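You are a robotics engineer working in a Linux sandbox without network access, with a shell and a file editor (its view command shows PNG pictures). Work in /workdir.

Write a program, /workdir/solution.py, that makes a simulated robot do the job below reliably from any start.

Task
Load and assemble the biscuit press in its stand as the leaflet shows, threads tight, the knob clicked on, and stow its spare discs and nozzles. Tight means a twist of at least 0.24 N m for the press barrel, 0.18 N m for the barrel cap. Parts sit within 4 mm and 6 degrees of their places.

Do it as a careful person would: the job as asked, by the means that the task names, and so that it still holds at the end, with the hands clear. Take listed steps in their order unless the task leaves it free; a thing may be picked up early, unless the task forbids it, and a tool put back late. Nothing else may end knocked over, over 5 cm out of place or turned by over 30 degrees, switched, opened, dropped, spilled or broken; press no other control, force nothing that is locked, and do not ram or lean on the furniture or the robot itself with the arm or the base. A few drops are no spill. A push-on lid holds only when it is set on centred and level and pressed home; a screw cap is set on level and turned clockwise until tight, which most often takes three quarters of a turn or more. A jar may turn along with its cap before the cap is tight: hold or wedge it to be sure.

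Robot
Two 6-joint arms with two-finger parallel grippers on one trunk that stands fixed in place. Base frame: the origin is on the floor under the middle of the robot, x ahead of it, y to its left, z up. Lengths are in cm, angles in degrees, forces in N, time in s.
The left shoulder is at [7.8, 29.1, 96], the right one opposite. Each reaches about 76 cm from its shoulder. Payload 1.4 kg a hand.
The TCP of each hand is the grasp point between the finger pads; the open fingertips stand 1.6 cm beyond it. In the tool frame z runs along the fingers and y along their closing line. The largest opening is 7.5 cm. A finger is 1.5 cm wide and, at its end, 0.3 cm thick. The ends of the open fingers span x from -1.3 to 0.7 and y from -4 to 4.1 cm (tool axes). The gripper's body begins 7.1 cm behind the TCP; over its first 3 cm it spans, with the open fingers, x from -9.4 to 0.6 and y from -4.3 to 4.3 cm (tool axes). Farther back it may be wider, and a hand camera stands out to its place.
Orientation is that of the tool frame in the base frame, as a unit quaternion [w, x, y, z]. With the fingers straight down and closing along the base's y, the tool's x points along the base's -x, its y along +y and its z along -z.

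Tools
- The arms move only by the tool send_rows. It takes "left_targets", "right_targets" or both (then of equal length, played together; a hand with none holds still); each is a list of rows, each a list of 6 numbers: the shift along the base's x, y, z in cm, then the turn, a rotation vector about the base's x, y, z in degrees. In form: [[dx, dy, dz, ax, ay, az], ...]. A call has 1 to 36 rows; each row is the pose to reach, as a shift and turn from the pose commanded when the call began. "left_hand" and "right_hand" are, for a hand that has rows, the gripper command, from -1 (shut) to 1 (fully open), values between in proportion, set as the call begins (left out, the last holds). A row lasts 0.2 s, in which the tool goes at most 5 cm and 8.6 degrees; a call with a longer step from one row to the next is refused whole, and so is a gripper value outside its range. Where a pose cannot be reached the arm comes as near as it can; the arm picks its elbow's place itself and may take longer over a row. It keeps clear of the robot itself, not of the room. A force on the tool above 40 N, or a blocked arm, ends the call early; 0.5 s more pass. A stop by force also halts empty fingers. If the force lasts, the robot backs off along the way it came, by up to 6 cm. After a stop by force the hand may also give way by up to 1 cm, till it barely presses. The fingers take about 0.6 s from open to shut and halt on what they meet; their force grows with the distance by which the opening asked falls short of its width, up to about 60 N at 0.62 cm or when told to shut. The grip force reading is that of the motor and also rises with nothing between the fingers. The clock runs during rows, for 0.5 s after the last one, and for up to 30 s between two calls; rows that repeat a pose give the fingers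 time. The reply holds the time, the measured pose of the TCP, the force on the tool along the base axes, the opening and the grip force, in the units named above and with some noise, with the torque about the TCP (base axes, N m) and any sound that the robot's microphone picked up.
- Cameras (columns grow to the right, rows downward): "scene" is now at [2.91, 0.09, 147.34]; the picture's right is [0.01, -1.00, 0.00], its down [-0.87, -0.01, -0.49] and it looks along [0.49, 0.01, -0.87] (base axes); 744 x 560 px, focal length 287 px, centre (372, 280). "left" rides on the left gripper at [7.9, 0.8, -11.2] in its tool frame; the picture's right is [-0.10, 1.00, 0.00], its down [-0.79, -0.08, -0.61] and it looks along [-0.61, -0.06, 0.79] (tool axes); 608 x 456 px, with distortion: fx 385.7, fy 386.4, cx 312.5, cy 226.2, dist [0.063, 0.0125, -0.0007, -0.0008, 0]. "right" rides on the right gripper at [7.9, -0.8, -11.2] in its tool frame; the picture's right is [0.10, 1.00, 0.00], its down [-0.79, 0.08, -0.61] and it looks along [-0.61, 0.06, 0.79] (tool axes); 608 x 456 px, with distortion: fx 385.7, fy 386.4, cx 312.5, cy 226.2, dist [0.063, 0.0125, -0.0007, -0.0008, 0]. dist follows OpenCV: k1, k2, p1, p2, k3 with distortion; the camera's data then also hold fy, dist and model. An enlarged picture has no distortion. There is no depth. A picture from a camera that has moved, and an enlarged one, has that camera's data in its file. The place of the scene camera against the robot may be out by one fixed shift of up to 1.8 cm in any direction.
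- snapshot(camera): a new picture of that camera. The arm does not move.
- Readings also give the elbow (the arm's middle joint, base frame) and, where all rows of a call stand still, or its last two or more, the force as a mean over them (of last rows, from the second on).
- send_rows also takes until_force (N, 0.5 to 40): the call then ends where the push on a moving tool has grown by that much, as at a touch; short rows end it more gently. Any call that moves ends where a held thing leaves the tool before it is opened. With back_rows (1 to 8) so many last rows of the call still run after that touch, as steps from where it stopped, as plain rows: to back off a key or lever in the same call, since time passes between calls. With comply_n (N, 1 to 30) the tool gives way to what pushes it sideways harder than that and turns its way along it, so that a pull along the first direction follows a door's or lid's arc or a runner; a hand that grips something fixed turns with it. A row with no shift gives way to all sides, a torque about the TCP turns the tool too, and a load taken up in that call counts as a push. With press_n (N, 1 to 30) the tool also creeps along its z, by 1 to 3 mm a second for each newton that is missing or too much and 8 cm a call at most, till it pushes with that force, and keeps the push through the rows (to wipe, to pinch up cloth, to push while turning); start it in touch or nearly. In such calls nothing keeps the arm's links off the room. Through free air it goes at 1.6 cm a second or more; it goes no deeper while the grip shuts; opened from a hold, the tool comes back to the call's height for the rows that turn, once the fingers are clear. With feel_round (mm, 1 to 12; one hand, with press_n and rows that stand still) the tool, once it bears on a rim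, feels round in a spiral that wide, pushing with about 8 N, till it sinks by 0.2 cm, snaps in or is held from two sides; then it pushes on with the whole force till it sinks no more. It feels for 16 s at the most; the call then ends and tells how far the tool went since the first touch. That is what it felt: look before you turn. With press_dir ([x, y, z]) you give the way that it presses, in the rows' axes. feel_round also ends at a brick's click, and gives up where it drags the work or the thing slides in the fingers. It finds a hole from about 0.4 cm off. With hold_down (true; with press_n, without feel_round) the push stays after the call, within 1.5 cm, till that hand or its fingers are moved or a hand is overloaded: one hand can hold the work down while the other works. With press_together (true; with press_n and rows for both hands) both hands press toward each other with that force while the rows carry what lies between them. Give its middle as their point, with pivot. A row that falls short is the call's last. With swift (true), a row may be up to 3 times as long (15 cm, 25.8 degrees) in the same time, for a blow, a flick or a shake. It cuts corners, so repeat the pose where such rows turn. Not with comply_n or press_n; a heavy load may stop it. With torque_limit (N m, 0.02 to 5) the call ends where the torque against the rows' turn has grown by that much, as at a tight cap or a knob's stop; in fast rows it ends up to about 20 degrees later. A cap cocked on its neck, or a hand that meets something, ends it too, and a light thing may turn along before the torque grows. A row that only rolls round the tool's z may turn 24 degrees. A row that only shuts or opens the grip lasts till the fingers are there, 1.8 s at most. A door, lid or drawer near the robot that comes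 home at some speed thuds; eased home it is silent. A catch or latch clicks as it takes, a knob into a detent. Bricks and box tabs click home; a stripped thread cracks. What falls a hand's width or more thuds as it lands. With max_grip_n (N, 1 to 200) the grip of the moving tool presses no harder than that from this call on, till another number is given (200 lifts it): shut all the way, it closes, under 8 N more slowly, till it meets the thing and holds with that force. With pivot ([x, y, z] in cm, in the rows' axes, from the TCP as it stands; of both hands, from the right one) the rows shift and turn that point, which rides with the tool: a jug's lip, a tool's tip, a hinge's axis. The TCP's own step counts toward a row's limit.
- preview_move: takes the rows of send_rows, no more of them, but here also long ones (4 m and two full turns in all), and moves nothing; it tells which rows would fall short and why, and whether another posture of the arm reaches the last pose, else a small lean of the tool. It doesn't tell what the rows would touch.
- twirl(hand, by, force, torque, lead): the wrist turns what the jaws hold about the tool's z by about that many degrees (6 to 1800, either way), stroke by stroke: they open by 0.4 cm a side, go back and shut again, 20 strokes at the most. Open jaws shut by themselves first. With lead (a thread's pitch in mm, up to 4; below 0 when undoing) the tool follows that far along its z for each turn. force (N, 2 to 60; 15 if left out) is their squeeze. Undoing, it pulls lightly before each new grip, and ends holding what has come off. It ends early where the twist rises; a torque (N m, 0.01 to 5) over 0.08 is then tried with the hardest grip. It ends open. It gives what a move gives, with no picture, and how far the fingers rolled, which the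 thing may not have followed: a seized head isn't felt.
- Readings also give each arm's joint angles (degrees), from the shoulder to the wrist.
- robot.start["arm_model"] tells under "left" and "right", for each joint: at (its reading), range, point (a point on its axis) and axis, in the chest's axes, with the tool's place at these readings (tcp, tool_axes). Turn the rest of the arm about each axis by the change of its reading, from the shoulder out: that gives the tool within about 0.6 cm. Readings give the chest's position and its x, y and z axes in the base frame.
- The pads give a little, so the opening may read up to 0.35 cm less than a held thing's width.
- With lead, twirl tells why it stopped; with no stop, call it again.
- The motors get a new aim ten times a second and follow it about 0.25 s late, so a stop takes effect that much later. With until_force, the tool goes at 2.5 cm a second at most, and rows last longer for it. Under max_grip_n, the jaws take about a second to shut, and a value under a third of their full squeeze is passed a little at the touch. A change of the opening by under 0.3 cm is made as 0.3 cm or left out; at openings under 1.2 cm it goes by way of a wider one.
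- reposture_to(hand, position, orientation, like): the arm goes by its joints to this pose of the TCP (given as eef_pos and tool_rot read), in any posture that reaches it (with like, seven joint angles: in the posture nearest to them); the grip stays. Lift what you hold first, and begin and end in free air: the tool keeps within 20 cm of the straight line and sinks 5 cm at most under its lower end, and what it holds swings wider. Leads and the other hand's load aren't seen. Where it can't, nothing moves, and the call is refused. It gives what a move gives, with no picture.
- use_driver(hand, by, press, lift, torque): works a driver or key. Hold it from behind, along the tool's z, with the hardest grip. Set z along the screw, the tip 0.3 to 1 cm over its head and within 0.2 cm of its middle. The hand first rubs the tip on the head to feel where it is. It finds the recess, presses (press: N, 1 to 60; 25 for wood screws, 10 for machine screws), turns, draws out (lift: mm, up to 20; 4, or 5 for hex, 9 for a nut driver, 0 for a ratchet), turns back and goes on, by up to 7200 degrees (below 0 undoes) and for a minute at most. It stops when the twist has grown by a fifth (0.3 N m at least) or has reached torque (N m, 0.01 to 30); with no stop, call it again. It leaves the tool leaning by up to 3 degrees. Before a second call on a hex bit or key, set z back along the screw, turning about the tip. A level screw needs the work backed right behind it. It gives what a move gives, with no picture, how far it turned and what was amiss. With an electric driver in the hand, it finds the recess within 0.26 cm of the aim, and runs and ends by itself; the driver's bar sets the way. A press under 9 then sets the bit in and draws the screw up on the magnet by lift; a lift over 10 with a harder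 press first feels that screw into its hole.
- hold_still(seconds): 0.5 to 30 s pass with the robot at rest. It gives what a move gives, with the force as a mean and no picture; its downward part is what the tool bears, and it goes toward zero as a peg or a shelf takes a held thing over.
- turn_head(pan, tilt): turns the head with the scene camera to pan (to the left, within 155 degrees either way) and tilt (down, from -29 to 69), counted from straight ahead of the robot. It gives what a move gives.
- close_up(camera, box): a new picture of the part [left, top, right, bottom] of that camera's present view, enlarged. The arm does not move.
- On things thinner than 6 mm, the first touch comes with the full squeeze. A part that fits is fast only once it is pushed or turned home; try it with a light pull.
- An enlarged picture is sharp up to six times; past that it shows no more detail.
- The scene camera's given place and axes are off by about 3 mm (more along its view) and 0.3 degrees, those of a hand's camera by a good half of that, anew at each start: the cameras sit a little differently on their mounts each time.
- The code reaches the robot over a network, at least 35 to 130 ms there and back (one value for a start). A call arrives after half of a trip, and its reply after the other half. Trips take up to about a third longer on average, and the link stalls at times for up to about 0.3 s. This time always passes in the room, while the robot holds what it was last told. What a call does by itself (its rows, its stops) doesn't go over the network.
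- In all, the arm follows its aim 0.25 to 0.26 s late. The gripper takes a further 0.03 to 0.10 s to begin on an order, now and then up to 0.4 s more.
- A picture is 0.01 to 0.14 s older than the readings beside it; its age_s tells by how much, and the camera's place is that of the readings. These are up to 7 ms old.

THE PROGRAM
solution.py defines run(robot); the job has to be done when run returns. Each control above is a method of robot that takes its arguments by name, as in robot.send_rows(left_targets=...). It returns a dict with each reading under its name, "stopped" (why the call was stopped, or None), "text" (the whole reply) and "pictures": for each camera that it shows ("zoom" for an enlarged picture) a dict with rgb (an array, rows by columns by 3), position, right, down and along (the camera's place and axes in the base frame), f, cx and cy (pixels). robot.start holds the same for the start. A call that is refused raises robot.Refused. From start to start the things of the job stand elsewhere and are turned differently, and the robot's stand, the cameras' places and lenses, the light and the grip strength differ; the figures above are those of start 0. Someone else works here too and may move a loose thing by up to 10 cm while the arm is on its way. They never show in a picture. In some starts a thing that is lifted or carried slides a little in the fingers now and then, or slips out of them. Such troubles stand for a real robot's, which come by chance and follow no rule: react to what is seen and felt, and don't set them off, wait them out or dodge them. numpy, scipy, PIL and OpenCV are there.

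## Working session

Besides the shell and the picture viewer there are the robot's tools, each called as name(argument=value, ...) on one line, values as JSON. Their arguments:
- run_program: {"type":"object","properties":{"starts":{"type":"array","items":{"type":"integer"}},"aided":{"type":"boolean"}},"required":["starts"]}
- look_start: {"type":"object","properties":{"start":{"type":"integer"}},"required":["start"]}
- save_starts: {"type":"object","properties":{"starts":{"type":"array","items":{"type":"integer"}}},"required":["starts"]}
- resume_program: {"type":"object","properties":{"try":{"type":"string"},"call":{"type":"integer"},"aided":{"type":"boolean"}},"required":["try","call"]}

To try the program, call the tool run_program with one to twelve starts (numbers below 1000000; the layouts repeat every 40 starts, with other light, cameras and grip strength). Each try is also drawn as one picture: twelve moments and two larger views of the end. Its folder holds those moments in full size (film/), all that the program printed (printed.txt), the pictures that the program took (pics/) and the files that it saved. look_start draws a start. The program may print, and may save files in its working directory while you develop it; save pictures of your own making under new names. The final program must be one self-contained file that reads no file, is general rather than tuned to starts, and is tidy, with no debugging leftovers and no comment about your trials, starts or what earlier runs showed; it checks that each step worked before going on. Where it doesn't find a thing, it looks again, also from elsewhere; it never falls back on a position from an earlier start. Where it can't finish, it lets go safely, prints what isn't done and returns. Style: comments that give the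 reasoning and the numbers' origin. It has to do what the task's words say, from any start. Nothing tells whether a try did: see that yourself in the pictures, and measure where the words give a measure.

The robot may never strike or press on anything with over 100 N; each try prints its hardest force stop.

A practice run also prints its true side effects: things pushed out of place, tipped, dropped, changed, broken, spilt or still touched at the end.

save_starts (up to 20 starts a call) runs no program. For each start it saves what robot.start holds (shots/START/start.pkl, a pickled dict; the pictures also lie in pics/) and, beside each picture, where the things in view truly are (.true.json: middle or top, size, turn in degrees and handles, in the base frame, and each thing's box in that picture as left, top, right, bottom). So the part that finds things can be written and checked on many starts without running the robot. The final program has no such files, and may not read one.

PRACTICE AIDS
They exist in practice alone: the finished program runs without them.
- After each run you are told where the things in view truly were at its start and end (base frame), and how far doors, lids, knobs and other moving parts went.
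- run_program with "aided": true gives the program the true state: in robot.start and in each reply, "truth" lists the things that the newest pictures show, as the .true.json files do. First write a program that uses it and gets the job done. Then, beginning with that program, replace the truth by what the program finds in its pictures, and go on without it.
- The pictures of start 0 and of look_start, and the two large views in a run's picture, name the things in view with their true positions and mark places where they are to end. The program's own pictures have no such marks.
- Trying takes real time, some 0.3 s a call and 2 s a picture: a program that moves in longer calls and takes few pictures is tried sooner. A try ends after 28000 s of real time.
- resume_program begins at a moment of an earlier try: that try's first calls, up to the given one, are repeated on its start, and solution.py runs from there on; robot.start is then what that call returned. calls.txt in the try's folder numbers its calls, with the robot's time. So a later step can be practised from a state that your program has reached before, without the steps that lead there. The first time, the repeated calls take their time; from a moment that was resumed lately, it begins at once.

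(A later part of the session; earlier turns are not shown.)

```bash
cd /workdir; python3 -c "
import json,pickle
for s in range(40):
    d=json.load(open(f'shots/{s}/pics/000_scene.true.json'))
    st=pickle.load(open(f'shots/{s}/start.pkl','rb'))
    print('---',s, st['left_eef_pos'], st['right_eef_pos'], st['head pan, tilt'], st['chest position'])
    print('; '.join(f\"{t['name'].split()[-1]} {t['centre']} y{t['yaw']:.0f} t{t['tilt']}\" for t in d['things']))
" | head -60
```

```text
--- 0 [29.18, 16.09, 100.75] [25.76, -8.09, 101.68] [0.7, 60.4] [0.02, -0.02, 96.0]
stand [49.5, 3.1, 74.9] y-89 t0; ring [63.5, 34.5, 73.8] y115 t0; disc [42.5, -19.5, 75.4] y-94 t0; disc [44.1, -26.9, 76.4] y-94 t93; disc [39.7, -26.7, 76.4] y-94 t93; roll [37.5, 1.5, 75.9] y76 t0; plunger [35.2, 13.1, 77.6] y-116 t0; nozzle [48.6, -11.4, 74.9] y84 t0; nozzle [49.8, -29.3, 74.9] y-101 t0; barrel [53.4, 31.5, 75.3] y-79 t90; cap [38.2, 26.7, 73.7] y-15 t0; knob [46.7, 20.9, 74.4] y9 t0; saucer [37.5, 1.5, 73.6] y76 t0; block [42.2, -23.3, 74.4] y-94 t0; biscuit [37.4, 48.6, 74.5] y-70 t0; biscuit [43.2, 48.6, 74.5] y170 t0
--- 1 [29.17, 16.74, 99.12] [32.24, -8.64, 95.17] [8.3, 59.8] [0.01, -0.01, 96.0]
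stand [49.5, -2.2, 74.9] y-102 t0; ring [32.3, 18.6, 73.8] y-115 t0; disc [39.7, -21.3, 75.4] y-76 t0; disc [43.5, -27.8, 76.4] y-76 t93; disc [39.2, -28.9, 76.4] y-76 t93; roll [32.7, 5.4, 75.9] y81 t0; plunger [48.5, 17.3, 77.6] y163 t0; nozzle [33.2, -9.8, 74.9] y10 t0; nozzle [39.3, -8.5, 74.9] y8 t0; barrel [55.5, 27.6, 75.3] y158 t90; cap [41.2, 34.7, 73.7] y164 t0; knob [33.1, 28.0, 74.4] y79 t0; saucer [32.7, 5.4, 73.6] y81 t0; block [40.6, -25.0, 74.4] y-76 t0; leaflet [67.9, -1.0, 86.3] y-90 t0; biscuit [32.3, 48.6, 74.5] y-70 t0
--- 2 [32.26, 23.48, 95.08] [28.41, -43.43, 98.28] [12.6, 50.1] [-0.01, -0.0, 96.01]
stand [49.9, 4.4, 74.9] y-93 t0; ring [46.7, 29.2, 73.8] y-161 t0; disc [58.0, -17.7, 75.4] y-89 t0; disc [60.2, -25.0, 76.4] y-89 t93; disc [55.8, -25.0, 76.4] y-89 t93; roll [37.7, 7.3, 75.9] y76 t0; plunger [55.2, 23.3, 77.6] y-130 t0; nozzle [59.9, 9.6, 74.9] y48 t0; nozzle [41.7, -9.9, 74.9] y65 t0; barrel [37.3, 27.4, 75.3] y-128 t90; cap [66.8, 38.4, 73.7] y7 t0; knob [35.1, -5.1, 74.4] y-19 t0; saucer [37.7, 7.3, 73.6] y76 t0; biscuit [37.4, 53.6, 74.5] y-70 t0; biscuit [43.2, 53.6, 74.5] y170 t0; biscuit [37.4, 59.5, 74.5] y-110 t0
--- 3 [31.37, 11.56, 95.23] [30.7, -12.49, 95.35] [-7.5, 66.3] [-0.01, -0.0, 96.03]
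stand [35.5, -1.5, 74.9] y83 t0; ring [27.5, 24.7, 73.8] y-46 t0; disc [36.5, -21.9, 75.4] y-86 t0; disc [39.1, -29.0, 76.4] y-86 t93; disc [34.7, -29.3, 76.4] y-86 t93; roll [22.6, -1.0, 75.9] y96 t0; plunger [20.2, 13.8, 77.6] y-3 t0; nozzle [28.1, -32.6, 74.9] y-27 t0; nozzle [37.6, -36.4, 74.9] y91 t0; barrel [54.8, 24.3, 75.3] y-87 t90; cap [43.1, 21.8, 73.7] y58 t0; knob [22.0, -22.5, 74.4] y-5 t0; block [36.7, -25.7, 74.4] y-86 t0; saucer [22.6, -1.0, 73.6] y96 t0; leaflet [55.7, -6.0, 86.3] y-88 t0; biscuit [28.2, 43.6, 74.5] y170 t0
--- 4 [30.63, 13.19, 95.11] [31.67, -9.87, 97.41] [3.6, 60.7] [-0.0, -0.0, 95.99]
stand [50.5, 6.6, 74.9] y-82 t0; ring [37.1, 24.0, 73.8] y4 t0; disc [49.0, -12.6, 75.4] y-93 t0; disc [50.7, -20.0, 76.4] y-93 t93; disc [46.3, -19.8, 76.4] y-93 t93; roll [32.1, 11.0, 75.9] y88 t0; plunger [31.0, 0.3, 77.6] y73 t0; nozzle [37.7, 2.1, 74.9] y-46 t0; nozzle [39.0, -15.8, 74.9] y63 t0; barrel [57.5, 29.3, 75.3] y35 t90; cap [44.5, 35.0, 73.7] y112 t0; knob [54.3, 43.1, 74.4] y-98 t0; saucer [32.1, 11.0, 73.6] y88 t0; block [48.8, -16.4, 74.4] y-93 t0; leaflet [68.4, 3.0, 86.3] y-89 t0; biscuit [32.4, 53.6, 74.5] y-70 t0
--- 5 [28.4, 27.68, 102.22] [27.17, -3.24, 97.52] [11.5, 66.7] [0.0, 0.02, 96.0]
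stand [38.8, 4.3, 74.9] y-105 t0; ring [25.8, 26.6, 73.8] y-95 t0; disc [34.6, -15.8, 75.4] y-103 t0; disc [35.0, -23.3, 76.4] y-103 t93; disc [30.7, -22.4, 76.4] y-103 t93; roll [25.6, 9.1, 75.9] y85 t0; plunger [33.5, 39.2, 77.6] y111 t0; nozzle [18.6, -18.5, 74.9] y-35 t0; nozzle [43.5, -22.4, 74.9] y-3 t0; barrel [36.0, 27.4, 75.3] y130 t90; cap [48.3, 30.3, 73.7] y-57 t0; knob [22.5, -2.6, 74.4] y54 t0; saucer [25.6, 9.1, 73.6] y85 t0; block [33.7, -19.5, 74.4] y-103 t0; leaflet [57.9, 4.0, 86.3] y-90 t0; biscuit [28.2, 53.6, 74.5] y170 t0
--- 6 [30.87, 33.04, 100.16] [30.95, -36.05, 94.9] [22.1, 52.5] [-0.01, -0.01, 96.01]
stand [49.6, 11.9, 74.9] y-92 t0; ring [41.5, 34.6, 73.8] y179 t0; disc [43.9, -3.7, 75.4] y-90 t0; disc [45.9, -11.0, 76.4] y-90 t93; disc [41.5, -11.0, 76.4] y-90 t93; roll [32.5, 8.6, 75.9] y115 t0; plunger [31.6, 42.1, 77.6] y-155 t0; nozzle [49.6, -17.3, 74.9] y-178 t0; nozzle [54.1, -22.0, 74.9] y-37 t0; barrel [41.0, 45.8, 75.3] y105 t90; cap [50.5, 33.2, 73.7] y-45 t0; knob [59.3, 38.9, 74.4] y-77 t0; saucer [32.5, 8.6, 73.6] y115 t0; biscuit [32.4, 58.6, 74.5] y-70 t0; biscuit [38.2, 58.6, 74.5] y170 t0; block [43.8, -7.5, 74.4] y-90 t0
--- 7 [31.74, 24.02, 102.33] [31.45, -10.56, 95.19] [16.4, 63.2] [0.02, -0.0, 96.01]
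stand [49.6, 3.5, 74.9] y-91 t0; ring [55.8, 27.7, 73.8] y41 t0; disc [50.8, -16.9, 75.4] y-81 t0; roll [35.9, 13.0, 75.9] y89 t0; plunger [36.9, 31.5, 77.6] y-122 t0; nozzle [36.1, 3.4, 74.9] y84 t0; nozzle [36.7, -26.3, 74.9] y90 t0; barrel [39.6, 22.4, 75.3] y15 t90; cap [49.1, 39.6, 73.7] y-122 t0; knob [39.7, 44.5, 74.4] y19 t0; block [51.4, -20.7, 74.4] y-81 t0; saucer [35.9, 13.0, 73.6] y89 t0; leaflet [67.7, -2.8, 86.3] y-91 t0; biscuit [37.4, 53.6, 74.5] y-70 t0; biscuit [43.2, 53.6, 74.5] y170 t0
--- 8 [28.44, 17.5, 101.65] [30.89, -12.56, 95.32] [11.1, 62.5] [0.0, 0.0, 95.99]
stand [44.8, -3.7, 74.9] y94 t0; ring [25.9, 16.3, 73.8] y-47 t0; disc [42.0, -22.7, 75.4] y-93 t0; disc [43.6, -30.1, 76.4] y-93 t93; disc [39.2, -29.8, 76.4] y-93 t93; roll [33.7, 4.0, 75.9] y91 t0; plunger [27.8, 32.1, 77.6] y160 t0; nozzle [29.4, -17.0, 74.9] y-151 t0; nozzle [36.1, -8.5, 74.9] y72 t0; barrel [50.8, 27.8, 75.3] y173 t90; cap [39.1, 19.2, 73.7] y-4 t0; knob [42.0, 11.9, 74.4] y178 t0; block [41.7, -26.5, 74.4] y-93 t0; saucer [33.7, 4.0, 73.6] y91 t0; leaflet [62.6, -9.4, 86.3] y-92 t0; biscuit [27.4, 43.6, 74.5] y-70 t0
--- 9 [34.19, 20.72, 95.21] [30.17, -13.76, 101.04] [7.4, 63.8] [0.0, -0.01, 96.01]
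stand [44.6, -1.9, 74.9] y-80 t0; ring [29.5, 21.8, 73.8] y70 t0; disc [42.0, -18.1, 75.4] y-87 t0; disc [44.4, -25.3, 76.4] y-87 t93; disc [40.1, -25.5, 76.4] y-87 t93; roll [29.1, 10.0, 75.9] y93 t0; plunger [47.8, 24.3, 77.6] y13 t0; nozzle [30.6, -7.6, 74.9] y-70 t0; nozzle [25.8, -15.2, 74.9] y140 t0; barrel [40.6, 19.6, 75.3] y91 t90; cap [31.3, 34.1, 73.7] y106 t0; knob [33.6, 0.5, 74.4] y-49 t0; saucer [29.1, 10.0, 73.6] y93 t0; block [42.2, -21.9, 74.4] y-87 t0; biscuit [33.2, 48.6, 74.5] y170 t0; biscuit [27.3, 48.6, 74.5] y-70 t0
--- 10 [32.22, 10.04, 95.31] [34.42, -19.39, 95.25] [-14.3, 62.5] [-0.01, -0.0, 96.0]
stand [40.7, -0.9, 74.9] y-98 t0; ring [53.7, 19.7, 73.8] y-96 t0; disc [30.3, -29.1, 75.4] y-92 t0; disc [32.2, -36.4, 76.4] y-92 t93; disc [27.8, -36.3, 76.4] y-92 t93; roll [28.1, -0.5, 75.9] y98 t0; plunger [27.4, 8.5, 77.6] y-103 t0; nozzle [44.0, -25.0, 74.9] y-51 t0; nozzle [54.9, -38.4, 74.9] y-165 t0; barrel [31.5, 16.5, 75.3] y25 t90; cap [44.6, 20.3, 73.7] y-60 t0; knob [26.1, -14.1, 74.4] y-179 t0; saucer [28.1, -0.5, 73.6] y98 t0; block [30.2, -32.9, 74.4] y-92 t0; leaflet [60.3, -11.5, 86.3] y-91 t0; biscuit [33.2, 38.6, 74.5] y170 t0
--- 11 [31.35, 24.34, 95.13] [26.87, -4.62, 95.16] [6.4, 63.2] [-0.02, 0.0, 96.0]
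stand [44.3, 2.6, 74.9] y-90 t0; ring [30.5, 22.0, 73.8] y45 t0; disc [47.5, -25.0, 76.4] y-98 t93; disc [43.1, -24.4, 76.4] y-98 t93; roll [30.1, 7.9, 75.9] y109 t0; plunger [38.8, 18.2, 77.6] y-113 t0; nozzle [35.2, -4.2, 74.9] y38 t0; nozzle [25.2, -24.6, 74.9] y37 t0; barrel [34.4, 35.6, 75.3] y-54 t90; cap [47.7, 26.9, 73.7] y144 t0; knob [55.2, 31.3, 74.4] y-95 t0; saucer [30.1, 7.9, 73.6] y109 t0; block [45.9, -21.2, 74.4] y-98 t0; biscuit [33.2, 53.6, 74.5] y170 t0; biscuit [27.4, 53.6, 74.5] y-70 t0; leaflet [63.4, 2.4, 86.3] y-91 t0
--- 12 [26.88, 45.43, 101.68] [25.67, -46.72, 100.3] [-8.7, 65.9] [0.01, -0.01, 96.0]
stand [53.5, -7.7, 74.9] y-83 t0; ring [70.8, 20.1, 73.8] y93 t0; disc [51.1, -26.1, 75.4] y-107 t0; disc [50.9, -33.7, 76.4] y-107 t93; disc [46.7, -32.4, 76.4] y-107 t93; roll [41.2, 0.3, 75.9] y92 t0; plunger [56.1, 13.2, 77.6] y69 t0; nozzle [38.3, -15.9, 74.9] y35 t0; nozzle [60.6, -21.9, 74.9] y72 t0; barrel [55.5, 29.0, 75.3] y84 t90; cap [47.3, 17.3, 73.7] y-111 t0; knob [38.1, 23.4, 74.4] y178 t0; biscuit [37.4, 43.6, 74.5] y-70 t0; biscuit [37.4, 49.5, 74.5] y-110 t0; biscuit [37.4, 55.4, 74.5] y-150 t0; sheet [40.3, 49.5, 73.4] y-90 t0
--- 13 [31.85, 9.95, 95.27] [35.45, -17.1, 95.22] [-2.8, 61.9] [0.01, -0.0, 96.0]
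stand [45.4, -12.8, 74.9] y-92 t0; ring [31.8, 5.3, 73.8] y-159 t0; disc [42.5, -32.3, 75.4] y-87 t0; disc [45.0, -39.5, 76.4] y-87 t93; disc [40.6, -39.7, 76.4] y-87 t93; roll [33.8, -6.8, 75.9] y90 t0; plunger [50.5, 25.7, 77.6] y-96 t0; nozzle [34.0, -14.6, 74.9] y-14 t0; nozzle [53.5, -39.5, 74.9] y-11 t0; barrel [32.1, 21.5, 75.3] y57 t90; cap [40.4, 16.7, 73.7] y-86 t0; knob [40.2, 5.7, 74.4] y-36 t0; saucer [33.8, -6.8, 73.6] y90 t0; block [42.7, -36.1, 74.4] y-87 t0; leaflet [63.3, -12.1, 86.3] y-87 t0; biscuit [32.4, 38.6, 74.5] y-70 t0
--- 14 [28.4, 18.28, 101.63] [32.71, -7.49, 95.19] [0.8, 62.8] [-0.0, 0.0, 95.99]
stand [45.0, -3.9, 74.9] y-98 t0; ring [38.6, 17.4, 73.8] y-78 t0; disc [30.6, -10.9, 75.4] y-83 t0; disc [33.6, -17.8, 76.4] y-83 t93; disc [29.2, -18.4, 76.4] y-83 t93; roll [32.1, -0.6, 75.9] y79 t0; plunger [46.7, 16.1, 77.6] y-166 t0; nozzle [50.4, -34.8, 74.9] y6 t0; nozzle [35.2, -29.6, 74.9] y152 t0; barrel [38.5, 32.6, 75.3] y-19 t90; cap [28.2, 26.7, 73.7] y86 t0; knob [54.1, 24.1, 74.4] y160 t0; block [31.1, -14.6, 74.4] y-83 t0; saucer [32.1, -0.6, 73.6] y79 t0; leaflet [63.1, -5.6, 86.3] y-92 t0; biscuit [27.4, 43.6, 74.5] y-70 t0
--- 15 [38.07, 24.63, 95.22] [27.2, -44.63, 98.25] [-3.8, 62.9] [-0.0, 0.0, 96.0]
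stand [46.7, 0.0, 74.9] y-87 t0; ring [31.4, 17.1, 73.8] y-89 t0; disc [46.0, -19.1, 75.4] y-91 t0; disc [48.0, -26.5, 76.4] y-91 t93; disc [43.6, -26.4, 76.4] y-91 t93; roll [31.2, 7.0, 75.9] y96 t0; plunger [41.5, 16.4, 77.6] y88 t0; nozzle [37.5, -12.0, 74.9] y38 t0; nozzle [53.7, -31.6, 74.9] y43 t0; barrel [41.5, 25.7, 75.3] y173 t90; cap [62.9, 30.6, 73.7] y25 t0; knob [30.3, -4.8, 74.4] y-51 t0; saucer [31.2, 7.0, 73.6] y96 t0; biscuit [38.2, 48.6, 74.5] y170 t0; biscuit [32.4, 48.6, 74.5] y-70 t0; biscuit [38.2, 54.5, 74.5] y130 t0
--- 16 [30.54, 13.47, 99.15] [31.83, -9.18, 95.26] [9.3, 65.3] [0.01, -0.02, 95.99]
stand [39.6, 1.6, 74.9] y-91 t0; ring [28.3, 22.8, 73.8] y-101 t0; disc [38.0, -14.8, 75.4] y-83 t0; disc [41.0, -21.8, 76.4] y-83 t93; disc [36.6, -22.3, 76.4] y-83 t93; roll [24.9, 12.1, 75.9] y106 t0; plunger [24.2, -10.4, 77.6] y153 t0; nozzle [26.4, -31.2, 74.9] y-93 t0; nozzle [57.5, -27.4, 74.9] y76 t0; barrel [24.4, 36.8, 75.3] y128 t90; cap [40.1, 23.2, 73.7] y-137 t0; knob [34.2, 38.6, 74.4] y-132 t0; block [38.5, -18.6, 74.4] y-83 t0; saucer [24.9, 12.1, 73.6] y106 t0; leaflet [56.1, -1.5, 86.3] y-90 t0; biscuit [28.2, 48.6, 74.5] y170 t0
--- 17 [36.33, 22.14, 95.11] [26.95, -3.15, 95.28] [11.2, 60.2] [0.01, 0.02, 96.01]
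stand [46.7, 4.6, 74.9] y-86 t0; ring [33.2, 21.9, 73.8] y-89 t0; disc [40.2, -22.9, 76.4] y-122 t93; disc [36.5, -20.6, 76.4] y-122 t93; roll [31.9, 11.3, 75.9] y78 t0; plunger [48.1, 40.4, 77.6] y128 t0; nozzle [32.6, 1.3, 74.9] y-123 t0; nozzle [55.3, -1.0, 74.9] y-13 t0; barrel [50.9, 30.1, 75.3] y11 t90; cap [33.0, 31.3, 73.7] y120 t0; knob [43.4, 20.7, 74.4] y-95 t0; saucer [31.9, 11.3, 73.6] y78 t0; block [40.3, -18.8, 74.4] y-122 t0; biscuit [38.2, 53.6, 74.5] y170 t0; biscuit [32.3, 53.6, 74.5] y-70 t0; leaflet [67.9, 4.0, 86.3] y-90 t0
--- 18 [25.79, 8.54, 101.07] [33.75, -20.72, 95.16] [-3.4, 60.8] [-0.0, 0.0, 95.99]
stand [45.2, -11.1, 74.9] y-89 t0; ring [33.5, 6.1, 73.8] y-44 t0; disc [39.0, -27.5, 75.4] y-106 t0; disc [38.9, -35.1, 76.4] y-106 t93; disc [34.7, -33.9, 76.4] y-106 t93; roll [33.1, -5.5, 75.9] y77 t0; plunger [50.7, 7.9, 77.6] y-166 t0; nozzle [53.9, -17.7, 74.9] y42 t0; nozzle [32.2, -13.6, 74.9] y-170 t0; barrel [35.5, 23.7, 75.3] y69 t90; cap [64.4, 17.6, 73.7] y-49 t0; block [37.9, -31.2, 74.4] y-106 t0; saucer [33.1, -5.5, 73.6] y77 t0; leaflet [68.4, -11.3, 86.3] y-92 t0; biscuit [32.4, 38.6, 74.5] y-70 t0; biscuit [38.2, 38.6, 74.5] y170 t0
--- 19 [36.52, 22.14, 95.11] [26.22, -6.75, 99.29] [-6.5, 67.3] [0.0, -0.01, 96.0]
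stand [30.1, -0.8, 74.9] y-93 t0; ring [20.1, 13.2, 73.8] y3 t0; disc [37.1, -16.3, 75.4] y-91 t0; disc [39.0, -23.6, 76.4] y-91 t93; disc [34.6, -23.5, 76.4] y-91 t93; roll [17.4, -1.2, 75.9] y81 t0; plunger [35.2, 14.2, 77.6] y5 t0; nozzle [23.7, -27.6, 74.9] y96 t0; nozzle [19.1, -19.5, 74.9] y81 t0; barrel [39.1, 23.8, 75.3] y-81 t90; cap [27.9, 27.2, 73.7] y-177 t0; knob [18.0, 24.6, 74.4] y-145 t0; saucer [17.4, -1.2, 73.6] y81 t0; block [37.0, -20.1, 74.4] y-91 t0; leaflet [53.5, -1.0, 86.3] y-90 t0; biscuit [23.2, 48.6, 74.5] y170 t0
--- 20 [32.4, 23.23, 98.91] [26.44, -5.9, 98.28] [14.0, 61.2] [0.02, -0.01, 95.99]
stand [49.2, 4.1, 74.9] y-85 t0; ring [31.2, 21.5, 73.8] y-81 t0; disc [41.6, -17.0, 75.4] y-107 t0; disc [41.4, -24.6, 76.4] y-107 t93; disc [37.2, -23.3, 76.4] y-107 t93; roll [34.3, 10.7, 75.9] y121 t0; plunger [36.1, 42.4, 77.6] y-115 t0; nozzle [52.7, -16.0, 74.9] y-12 t0; nozzle [29.4, -10.1, 74.9] y122 t0; barrel [57.8, 37.4, 75.3] y163 t90; cap [46.4, 33.5, 73.7] y-42 t0; knob [46.5, 25.4, 74.4] y-133 t0; saucer [34.3, 10.7, 73.6] y121 t0; block [40.4, -20.6, 74.4] y-107 t0; biscuit [32.3, 53.6, 74.5] y-70 t0; biscuit [38.2, 53.6, 74.5] y170 t0
--- 21 [32.63, 22.56, 101.08] [36.21, -46.97, 95.23] [8.8, 58.5] [-0.0, 0.0, 96.0]
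stand [40.6, 2.2, 74.9] y-91 t0; ring [54.3, 37.2, 73.8] y98 t0; disc [42.4, -15.4, 75.4] y-91 t0; disc [44.4, -22.7, 76.4] y-91 t93; disc [40.0, -22.6, 76.4] y-91 t93; roll [28.7, 10.1, 75.9] y79 t0; plunger [33.0, 36.5, 77.6] y7 t0; nozzle [27.8, -10.0, 74.9] y106 t0; nozzle [29.7, 23.0, 74.9] y-152 t0; barrel [48.3, 22.1, 75.3] y-112 t90; cap [39.7, 26.3, 73.7] y-175 t0; knob [49.3, 13.2, 74.4] y11 t0; saucer [28.7, 10.1, 73.6] y79 t0; block [42.3, -19.2, 74.4] y-91 t0; biscuit [33.2, 53.6, 74.5] y170 t0; biscuit [27.3, 53.6, 74.5] y-70 t0
--- 22 [30.9, 13.3, 95.26] [36.05, -15.91, 95.26] [3.8, 59.8] [0.0, -0.02, 96.01]
stand [49.0, -7.3, 74.9] y-77 t0; ring [66.8, 21.7, 73.8] y72 t0; disc [51.9, -24.2, 75.4] y-100 t0; disc [52.6, -31.8, 76.4] y-100 t93; disc [48.3, -31.0, 76.4] y-100 t93; roll [35.6, 8.5, 75.9] y79 t0; plunger [44.8, 25.1, 77.6] y97 t0; nozzle [33.9, -32.9, 74.9] y-75 t0; nozzle [33.9, -3.1, 74.9] y101 t0; barrel [49.8, 10.5, 75.3] y-30 t90; cap [34.5, 19.8, 73.7] y52 t0; knob [34.0, 30.7, 74.4] y125 t0; saucer [35.6, 8.5, 73.6] y79 t0; block [51.2, -27.9, 74.4] y-100 t0; leaflet [68.5, -7.6, 86.3] y-89 t0; biscuit [32.4, 43.6, 74.5] y-70 t0
--- 23 [34.37, 19.67, 94.99] [32.82, -7.57, 95.19] [8.8, 60.6] [0.0, -0.0, 96.02]
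stand [50.4, -0.1, 74.9] y-82 t0; ring [39.3, -9.7, 73.8] y6 t0; disc [40.6, -19.2, 75.4] y-82 t0; disc [43.7, -26.2, 76.4] y-82 t93; disc [39.3, -26.8, 76.4] y-82 t93; roll [35.2, 3.0, 75.9] y95 t0; plunger [30.0, 25.4, 77.6] y-105 t0; nozzle [51.2, -15.5, 74.9] y172 t0; nozzle [51.1, -23.2, 74.9] y90 t0; barrel [33.0, 35.5, 75.3] y49 t90; cap [32.5, 14.9, 73.7] y-157 t0; knob [44.4, 22.0, 74.4] y-32 t0; saucer [35.2, 3.0, 73.6] y95 t0; block [41.1, -23.0, 74.4] y-82 t0; biscuit [32.3, 48.6, 74.5] y-70 t0; biscuit [38.2, 48.6, 74.5] y170 t0
--- 24 [34.51, 19.72, 97.41] [31.78, -9.97, 95.21] [-3.3, 63.3] [-0.0, -0.0, 96.0]
stand [48.7, -4.8, 74.9] y-94 t0; ring [30.4, 11.0, 73.8] y42 t0; disc [46.2, -21.2, 75.4] y-95 t0; disc [47.6, -28.7, 76.4] y-95 t93; disc [43.2, -28.3, 76.4] y-95 t93; roll [35.9, -5.0, 75.9] y124 t0; plunger [39.4, 13.2, 77.6] y-130 t0; nozzle [31.3, -15.9, 74.9] y-138 t0; nozzle [35.9, -28.4, 74.9] y-152 t0; barrel [50.8, 28.9, 75.3] y159 t90; cap [35.3, 21.4, 73.7] y-75 t0; knob [49.7, 11.6, 74.4] y-139 t0; saucer [35.9, -5.0, 73.6] y124 t0; block [45.9, -25.0, 74.4] y-95 t0; biscuit [32.4, 43.6, 74.5] y-70 t0; biscuit [38.2, 43.6, 74.5] y170 t0
--- 25 [28.31, 17.58, 101.68] [26.1, -7.02, 99.19] [2.2, 63.3] [-0.01, -0.02, 96.01]
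stand [41.5, -7.2, 74.9] y-77 t0; ring [35.4, 11.5, 73.8] y-15 t0; disc [35.9, -26.5, 75.4] y-107 t0; disc [35.8, -34.1, 76.4] y-107 t93; disc [31.6, -32.8, 76.4] y-107 t93; roll [28.0, -1.5, 75.9] y87 t0; plunger [37.0, 31.3, 77.6] y172 t0; nozzle [25.3, -12.1, 74.9] y161 t0; nozzle [52.4, -23.8, 74.9] y-105 t0; barrel [49.2, 30.8, 75.3] y-40 t90; cap [45.3, 13.9, 73.7] y-165 t0; knob [35.0, 19.7, 74.4] y-7 t0; saucer [28.0, -1.5, 73.6] y87 t0; block [34.8, -30.2, 74.4] y-107 t0; biscuit [27.3, 43.6, 74.5] y-70 t0; biscuit [33.2, 43.6, 74.5] y170 t0
--- 26 [31.26, 24.33, 95.1] [35.46, -47.85, 95.41] [4.8, 58.4] [-0.0, -0.0, 95.98]
stand [49.1, 4.1, 74.9] y-105 t0; ring [47.8, 42.8, 73.8] y-13 t0; disc [47.5, -12.8, 75.4] y-80 t0; disc [50.8, -19.6, 76.4] y-80 t93; disc [46.5, -20.4, 76.4] y-80 t93; roll [35.3, 9.5, 75.9] y89 t0; plunger [52.3, 20.6, 77.6] y-29 t0; nozzle [36.4, -16.1, 74.9] y-113 t0; nozzle [33.7, -9.3, 74.9] y46 t0; barrel [64.7, 33.2, 75.3] y140 t90; cap [40.9, 31.4, 73.7] y162 t0; knob [31.8, 26.3, 74.4] y84 t0; saucer [35.3, 9.5, 73.6] y89 t0; biscuit [32.4, 53.6, 74.5] y-70 t0; biscuit [38.2, 53.6, 74.5] y170 t0; biscuit [32.4, 59.5, 74.5] y-110 t0
--- 27 [29.4, 15.86, 97.71] [30.94, -12.2, 95.31] [3.3, 60.4] [-0.0, -0.0, 96.0]
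stand [48.8, -7.6, 74.9] y-86 t0; ring [43.2, 25.3, 73.8] y-153 t0; disc [41.6, -24.5, 75.4] y-89 t0; disc [43.8, -31.7, 76.4] y-89 t93; disc [39.4, -31.8, 76.4] y-89 t93; roll [36.7, -2.2, 75.9] y85 t0; nozzle [35.8, -17.8, 74.9] y177 t0; barrel [31.8, 22.0, 75.3] y43 t90; cap [50.3, 11.8, 73.7] y-176 t0; knob [30.0, 6.5, 74.4] y92 t0; saucer [36.7, -2.2, 73.6] y85 t0; block [41.6, -28.3, 74.4] y-89 t0; biscuit [32.4, 43.6, 74.5] y-70 t0; biscuit [38.2, 43.6, 74.5] y170 t0; leaflet [69.1, -6.2, 86.3] y-90 t0; biscuit [32.4, 49.5, 74.5] y-110 t0
--- 28 [26.33, 6.72, 97.85] [34.97, -18.01, 95.26] [4.8, 55.9] [0.01, -0.0, 96.01]
stand [45.8, -8.1, 74.9] y88 t0; ring [31.1, 19.3, 73.8] y146 t0; disc [40.9, -27.8, 75.4] y-88 t0; disc [43.3, -35.0, 76.4] y-88 t93; disc [38.9, -35.2, 76.4] y-88 t93; roll [33.4, -2.1, 75.9] y112 t0; plunger [27.2, 8.0, 77.6] y-134 t0; nozzle [33.6, -14.9, 74.9] y137 t0; nozzle [30.6, -25.6, 74.9] y-114 t0; barrel [48.1, 15.0, 75.3] y-115 t90; cap [50.0, 28.1, 73.7] y-105 t0; knob [37.0, 27.8, 74.4] y29 t0; block [41.1, -31.6, 74.4] y-88 t0; saucer [33.4, -2.1, 73.6] y112 t0; leaflet [62.9, -6.0, 86.3] y-90 t0; biscuit [27.4, 43.6, 74.5] y-70 t0
--- 29 [34.18, 20.5, 95.39] [30.45, -13.38, 95.19] [10.9, 62.3] [0.0, 0.01, 96.0]
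stand [47.3, 3.9, 74.9] y-71 t0; ring [33.7, 22.1, 73.8] y162 t0; disc [47.4, -14.1, 75.4] y-93 t0; disc [49.0, -21.5, 76.4] y-93 t93; disc [44.6, -21.3, 76.4] y-93 t93; roll [31.7, 9.5, 75.9] y101 t0; plunger [33.5, -3.2, 77.6] y44 t0; nozzle [33.7, -20.3, 74.9] y171 t0; nozzle [39.7, -15.2, 74.9] y86 t0; barrel [44.5, 24.0, 75.3] y103 t90; cap [37.2, 36.0, 73.7] y-46 t0; knob [50.6, 41.6, 74.4] y-180 t0; saucer [31.7, 9.5, 73.6] y101 t0; block [47.1, -17.9, 74.4] y-93 t0; biscuit [32.4, 53.6, 74.5] y-70 t0; biscuit [38.2, 53.6, 74.5] y170 t0Exception ignored on flushing sys.stdout:
BrokenPipeError: [Errno 32] Broken pipe
```

look_start(start=1)

```text
t: 0.0
left_eef_pos: [29.17, 16.74, 99.12]
left_tool_rot: [0.008, 0.007, 1.0, -0.002]
left_contact_force: [-0.1, -0.4, -0.1]
left_moment: [0.03, -0.04, -0.04]
left_opening: 7.49
left_finger_force: 0.1
left_joint angles: [25.9, 6.6, 0.0, 94.9, 77.6, 90.2, 25.1]
left_elbow: [10.5, 27.8, 122.22]
right_eef_pos: [32.24, -8.64, 95.17]
right_tool_rot: [0.006, -0.01, 1.0, 0.005]
right_contact_force: [0.0, 0.2, -0.5]
right_moment: [0.02, 0.02, 0.0]
right_opening: 7.49
right_finger_force: 0.0
right_joint angles: [34.9, 21.8, 0.0, 84.9, 72.4, 89.9, 33.9]
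right_elbow: [15.7, -23.19, 120.51]
chest position: [0.01, -0.01, 96.0]
chest axes: [[1.0, 0.0004, 0.0], [-0.0004, 1.0, 0.0], [0.0, 0.0, 1.0]]
head pan, tilt: [8.3, 59.8]
pictures: runs/003_start1/pics/000_scene.png, runs/003_start1/pics/000_right.png, runs/003_start1/pics/000_left.png
```

```bash
cd /workdir; cat > solution.py <<'EOF'
import numpy as np, pickle
from PIL import Image
def run(robot):
    s=robot.start
    L=np.array(s['left_eef_pos']);R=np.array(s['right_eef_pos'])
    dl=np.array([25,50,105])-L; dr=np.array([25,-50,105])-R
    n=12
    r=robot.send_rows(left_targets=[list(dl*(i+1)/n)+[0,0,0] for i in range(n)],right_targets=[list(dr*(i+1)/n)+[0,0,0] for i in range(n)])
    print(r['text']); print(r.keys())
    r=robot.turn_head(pan=0,tilt=48)
    print(r['text'])
    r=robot.snapshot(camera='scene')
    print(r['text'])
    for box in [[270,180,470,330],[280,190,380,265],[360,190,460,265],[280,240,380,315],[360,240,460,315],[220,280,520,420],[320,300,420,375]]:
        r=robot.close_up(camera='scene',box=box)
        print(r['text']); print({k:(v if k!='rgb' else v.shape) for k,v in r['pictures']['zoom'].items()})
EOF
```

```text
(no output)
```

run_program(starts=[0], aided=true)

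```text
start 0: the program ran to its end; ended at 4 s after 10 calls; force stops 0; side effects: none; picture: runs/004_start0/film.png
truly, at the start (base frame, cm): press stand middle [49.5, 3.1, 74.9], turned -89.0 degrees; six-sided end ring middle [63.5, 34.5, 73.8], turned 115.0 degrees; pattern disc middle [42.5, -19.5, 75.4], turned -94.0 degrees; pattern disc middle [44.1, -26.9, 76.4], turned -94.0 degrees; pattern disc middle [39.7, -26.7, 76.4], turned -94.0 degrees; chilled dough roll middle [37.5, 1.5, 75.9], turned 76.0 degrees; plunger middle [35.2, 13.1, 77.6], turned -116.0 degrees; piping nozzle middle [48.6, -11.4, 74.9], turned 84.0 degrees; piping nozzle middle [49.8, -29.3, 74.9], turned -101.0 degrees; press barrel middle [53.4, 31.5, 75.3], turned -79.0 degrees; barrel cap middle [38.2, 26.7, 73.7], turned -15.0 degrees; plunger knob middle [46.7, 20.9, 74.4], turned 9.0 degrees; saucer middle [37.5, 1.5, 73.6], turned 76.0 degrees; drying block middle [42.2, -23.3, 74.4], turned -94.0 degrees; pineapple biscuit middle [37.4, 48.6, 74.5], turned -70.0 degrees; pineapple biscuit middle [43.2, 48.6, 74.5], turned 170.0 degrees
truly, at the end (base frame, cm): press stand middle [49.5, 3.1, 74.9], turned -89.0 degrees; six-sided end ring middle [63.5, 34.5, 73.8], turned 115.0 degrees; pattern disc middle [42.5, -19.5, 75.4], turned -94.0 degrees; pattern disc middle [44.1, -26.9, 76.4], turned -94.0 degrees; pattern disc middle [39.7, -26.7, 76.4], turned -94.0 degrees; chilled dough roll middle [37.5, 1.5, 75.9], turned 76.0 degrees; plunger middle [35.2, 13.1, 77.6], turned -116.0 degrees; piping nozzle middle [48.6, -11.4, 74.9], turned 84.0 degrees; piping nozzle middle [49.8, -29.3, 74.9], turned -101.0 degrees; press barrel middle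 [53.4, 31.5, 75.3], turned -79.0 degrees; barrel cap middle [38.2, 26.7, 73.7], turned -15.0 degrees; plunger knob middle [46.7, 20.9, 74.4], turned 9.0 degrees; pineapple biscuit middle [37.4, 48.6, 74.5], turned -70.0 degrees; drying block middle [42.2, -23.3, 74.4], turned -94.0 degrees; pineapple biscuit middle [43.2, 48.6, 74.5], turned 170.0 degrees; pineapple biscuit middle [37.4, 54.5, 74.5], turned -110.0 degrees
 [-0.03, -0.06, -0.05]
right_opening: 7.49
right_finger_force: 0.1
right_joint angles: [-4.0, -4.5, 0.0, 97.7, 86.9, 89.2, -4.5]
right_elbow: [5.9, -30.02, 122.29]
chest position: [0.02, -0.02, 96.0]
chest axes: [[1.0, 0.0, 0.0], [0.0, 1.0, 0.0], [0.0, 0.0, 1.0]]
head pan, tilt: [0.1, 48.0]
taken
3.72 times; it has an f, cx and cy of its own
{'position': array([4.4900e+00, 1.0000e-02, 1.4914e+02]), 'right': array([ 0.0014, -1.    ,  0.    ]), 'down': array([-0.743 , -0.0011, -0.6693]), 'along': array([ 0.6693,  0.001 , -0.743 ]), 'f': 1067.4, 'cx': 379.4, 'cy': 373.0, 'age_s': 0.05, 'rgb': (560, 744, 3)}
7.44 times; it has an f, cx and cy of its own
{'position': array([4.4900e+00, 1.0000e-02, 1.4914e+02]), 'right': array([ 0.0014, -1.    ,  0.    ]), 'down': array([-0.743 , -0.0011, -0.6693]), 'along': array([ 0.6693,  0.001 , -0.743 ]), 'f': 2134.8, 'cx': 684.5, 'cy': 670.6, 'age_s': 0.053, 'rgb': (560, 744, 3)}
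7.44 times; it has an f, cx and cy of its own
{'position': array([4.4900e+00, 1.0000e-02, 1.4914e+02]), 'right': array([ 0.0014, -1.    ,  0.    ]), 'down': array([-0.743 , -0.0011, -0.6693]), 'along': array([ 0.6693,  0.001 , -0.743 ]), 'f': 2134.8, 'cx': 89.3, 'cy': 670.6, 'age_s': 0.046, 'rgb': (560, 744, 3)}
7.44 times; it has an f, cx and cy of its own
{'position': array([4.4900e+00, 1.0000e-02, 1.4914e+02]), 'right': array([ 0.0014, -1.    ,  0.    ]), 'down': array([-0.743 , -0.0011, -0.6693]), 'along': array([ 0.6693,  0.001 , -0.743 ]), 'f': 2134.8, 'cx': 684.5, 'cy': 298.6, 'age_s': 0.049, 'rgb': (560, 744, 3)}
7.44 times; it has an f, cx and cy of its own
{'position': array([4.4900e+00, 1.0000e-02, 1.4914e+02]), 'right': array([ 0.0014, -1.    ,  0.    ]), 'down': array([-0.743 , -0.0011, -0.6693]), 'along': array([ 0.6693,  0.001 , -0.743 ]), 'f': 2134.8, 'cx': 89.3, 'cy': 298.6, 'age_s': 0.042, 'rgb': (560, 744, 3)}
2.48 times; it has an f, cx and cy of its own
{'position': array([4.4900e+00, 1.0000e-02, 1.4914e+02]), 'right': array([ 0.0014, -1.    ,  0.    ]), 'down': array([-0.743 , -0.0011, -0.6693]), 'along': array([ 0.6693,  0.001 , -0.743 ]), 'f': 711.6, 'cx': 377.0, 'cy': 106.4, 'age_s': 0.035, 'rgb': (560, 744, 3)}
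7.44 times; it has an f, cx and cy of its own
{'position': array([4.4900e+00, 1.0000e-02, 1.4914e+02]), 'right': array([ 0.0014, -1.    ,  0.    ]), 'down': array([-0.743 , -0.0011, -0.6693]), 'along': array([ 0.6693,  0.001 , -0.743 ]), 'f': 2134.8, 'cx': 386.9, 'cy': -147.8, 'age_s': 0.052, 'rgb': (560, 744, 3)}
```

```bash
cd /workdir; ls -R runs/004_start0; cat runs/004_start0/printed.txt | head -60; cat runs/004_start0/calls.txt
```

```text
runs/004_start0:
calls.txt
film
film.png
pics
printed.txt
solution.py

runs/004_start0/film:
00_0s.png
01_0s.png
02_0s.png
03_3s.png
04_3s.png
05_3s.png
06_3s.png
07_3s.png
08_3s.png
09_4s.png
10_4s.png
11_4s.png

runs/004_start0/pics:
000_left.json
000_left.png
000_right.json
000_right.png
000_scene.json
000_scene.png
003_scene.json
003_scene.png
004_zoom.json
004_zoom.png
005_zoom.json
005_zoom.png
006_zoom.json
006_zoom.png
007_zoom.json
007_zoom.png
008_zoom.json
008_zoom.png
009_zoom.json
009_zoom.png
010_zoom.json
010_zoom.png
t: 2.0
left_eef_pos: [26.97, 35.95, 102.5]
left_tool_rot: [-0.007, -0.011, 1.0, -0.004]
left_contact_force: [-0.2, -0.7, -1.4]
left_moment: [0.03, -0.05, 0.01]
left_opening: 7.49
left_finger_force: 0.0
left_joint angles: [-13.6, -1.0, 0.0, 95.5, 86.4, 89.7, -12.3]
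left_elbow: [7.52, 30.4, 122.41]
right_eef_pos: [26.27, -31.43, 102.94]
right_tool_rot: [0.001, 0.006, 1.0, 0.007]
right_contact_force: [2.0, 0.1, 0.2]
right_moment: [-0.05, -0.07, -0.05]
right_opening: 7.49
right_finger_force: 0.0
right_joint angles: [-4.0, -4.5, 0.0, 97.7, 86.8, 89.2, -3.4]
right_elbow: [5.9, -30.02, 122.29]
right hand out of reach, approached as far as the arm can: row 7 (row 7: joint 4 at its end (1 is at the shoulder); short by 1.3 cm and 0.0 degrees)
left joints allow a turn about the tool's z of: [60.0, -100.0]
right joints allow a turn about the tool's z of: [60.0, -40.0]
chest position: [0.02, -0.02, 96.0]
chest axes: [[1.0, 0.0, 0.0], [0.0, 1.0, 0.0], [0.0, 0.0, 1.0]]
head pan, tilt: [0.7, 60.4]
dict_keys(['stopped', 'text', 't', 'left_eef_pos', 'left_tool_rot', 'left_contact_force', 'left_moment', 'left_opening', 'left_finger_force', 'left_joint angles', 'left_elbow', 'right_eef_pos', 'right_tool_rot', 'right_contact_force', 'right_moment', 'right_opening', 'right_finger_force', 'right_joint angles', 'right_elbow', 'right hand out of reach, approached as far as the arm can', "left joints allow a turn about the tool's z of", "right joints allow a turn about the tool's z of", 'chest position', 'chest axes', 'head pan, tilt', 'truth', 'pictures'])
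t: 3.2
left_eef_pos: [26.91, 36.05, 102.52]
left_tool_rot: [-0.008, -0.001, 1.0, -0.004]
left_contact_force: [-0.1, 1.2, -0.7]
left_moment: [0.04, -0.01, 0.08]
left_opening: 7.49
left_finger_force: 0.2
left_joint angles: [-13.7, -1.0, 0.0, 95.4, 86.5, 89.7, -13.6]
left_elbow: [7.52, 30.4, 122.41]
right_eef_pos: [26.26, -31.55, 102.94]
right_tool_rot: [0.001, -0.004, 1.0, 0.007]
right_contact_force: [1.9, 0.2, 1.5]
right_moment: [-0.03, -0.06, -0.05]
right_opening: 7.49
right_finger_force: 0.1
right_joint angles: [-4.0, -4.5, 0.0, 97.7, 86.9, 89.2, -4.5]
right_elbow: [5.9, -30.02, 122.29]
chest position: [0.02, -0.02, 96.0]
chest axes: [[1.0, 0.0, 0.0], [0.0, 1.0, 0.0], [0.0, 0.0, 1.0]]
head pan, tilt: [0.1, 48.0]
taken
3.72 times; it has an f, cx and cy of its own
{'position': array([4.4900e+00, 1.0000e-02, 1.4914e+02]), 'right': array([ 0.0014, -1.    ,  0.    ]), 'down': array([-0.743 , -0.0011, -0.6693]), 'along': array([ 0.6693,  0.001 , -0.743 ]), 'f': 1067.4, 'cx': 379.4, 'cy': 373.0, 'age_s': 0.05, 'rgb': (560, 744, 3)}
7.44 times; it has an f, cx and cy of its own
{'position': array([4.4900e+00, 1.0000e-02, 1.4914e+02]), 'right': array([ 0.0014, -1.    ,  0.    ]), 'down': array([-0.743 , -0.0011, -0.6693]), 'along': array([ 0.6693,  0.001 , -0.743 ]), 'f': 2134.8, 'cx': 684.5, 'cy': 670.6, 'age_s': 0.053, 'rgb': (560, 744, 3)}
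7.44 times; it has an f, cx and cy of its own
{'position': array([4.4900e+00, 1.0000e-02, 1.4914e+02]), 'right': array([ 0.0014, -1.    ,  0.    ]), 'down': array([-0.743 , -0.0011, -0.6693]), 'along': array([ 0.6693,  0.001 , -0.743 ]), 'f': 2134.8, 'cx': 89.3, 'cy': 670.6, 'age_s': 0.046, 'rgb': (560, 744, 3)}
7.44 times; it has an f, cx and cy of its own
{'position': array([4.4900e+00, 1.0000e-02, 1.4914e+02]), 'right': array([ 0.0014, -1.    ,  0.    ]), 'down': array([-0.743 , -0.0011, -0.6693]), 'along': array([ 0.6693,  0.001 , -0.743 ]), 'f': 2134.8, 'cx': 684.5, 'cy': 298.6, 'age_s': 0.049, 'rgb': (560, 744, 3)}
7.44 times; it has an f, cx and cy of its own
{'position': array([4.4900e+00, 1.0000e-02, 1.4914e+02]), 'right': array([ 0.0014, -1.    ,  0.    ]), 'down': array([-0.743 , -0.0011, -0.6693]), 'along': array([ 0.6693,  0.001 , -0.743 ]), 'f': 2134.8, 'cx': 89.3, 'cy': 298.6, 'age_s': 0.042, 'rgb': (560, 744, 3)}
2.48 times; it has an f, cx and cy of its own
{'position': array([4.4900e+00, 1.0000e-02, 1.4914e+02]), 'right': array([ 0.0014, -1.    ,  0.    ]), 'down': array([-0.743 , -0.0011, -0.6693]), 'along': array([ 0.6693,  0.001 , -0.743 ]), 'f': 711.6, 'cx': 377.0, 'cy': 106.4, 'age_s': 0.035, 'rgb': (560, 744, 3)}
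7.44 times; it has an f, cx and cy of its own
{'position': array([4.4900e+00, 1.0000e-02, 1.4914e+02]), 'right': array([ 0.0014, -1.    ,  0.    ]), 'down': array([-0.743 , -0.0011, -0.6693]), 'along': array([ 0.6693,  0.001 , -0.743 ]), 'f': 2134.8, 'cx': 386.9, 'cy': -147.8, 'age_s': 0.052, 'rgb': (560, 744, 3)}
1 2.0 s send_rows
2 3.2 s turn_head
3 3.2 s snapshot
4 3.3 s close_up
5 3.3 s close_up
6 3.4 s close_up
7 3.5 s close_up
8 3.5 s close_up
9 3.6 s close_up
10 3.6 s close_up
```

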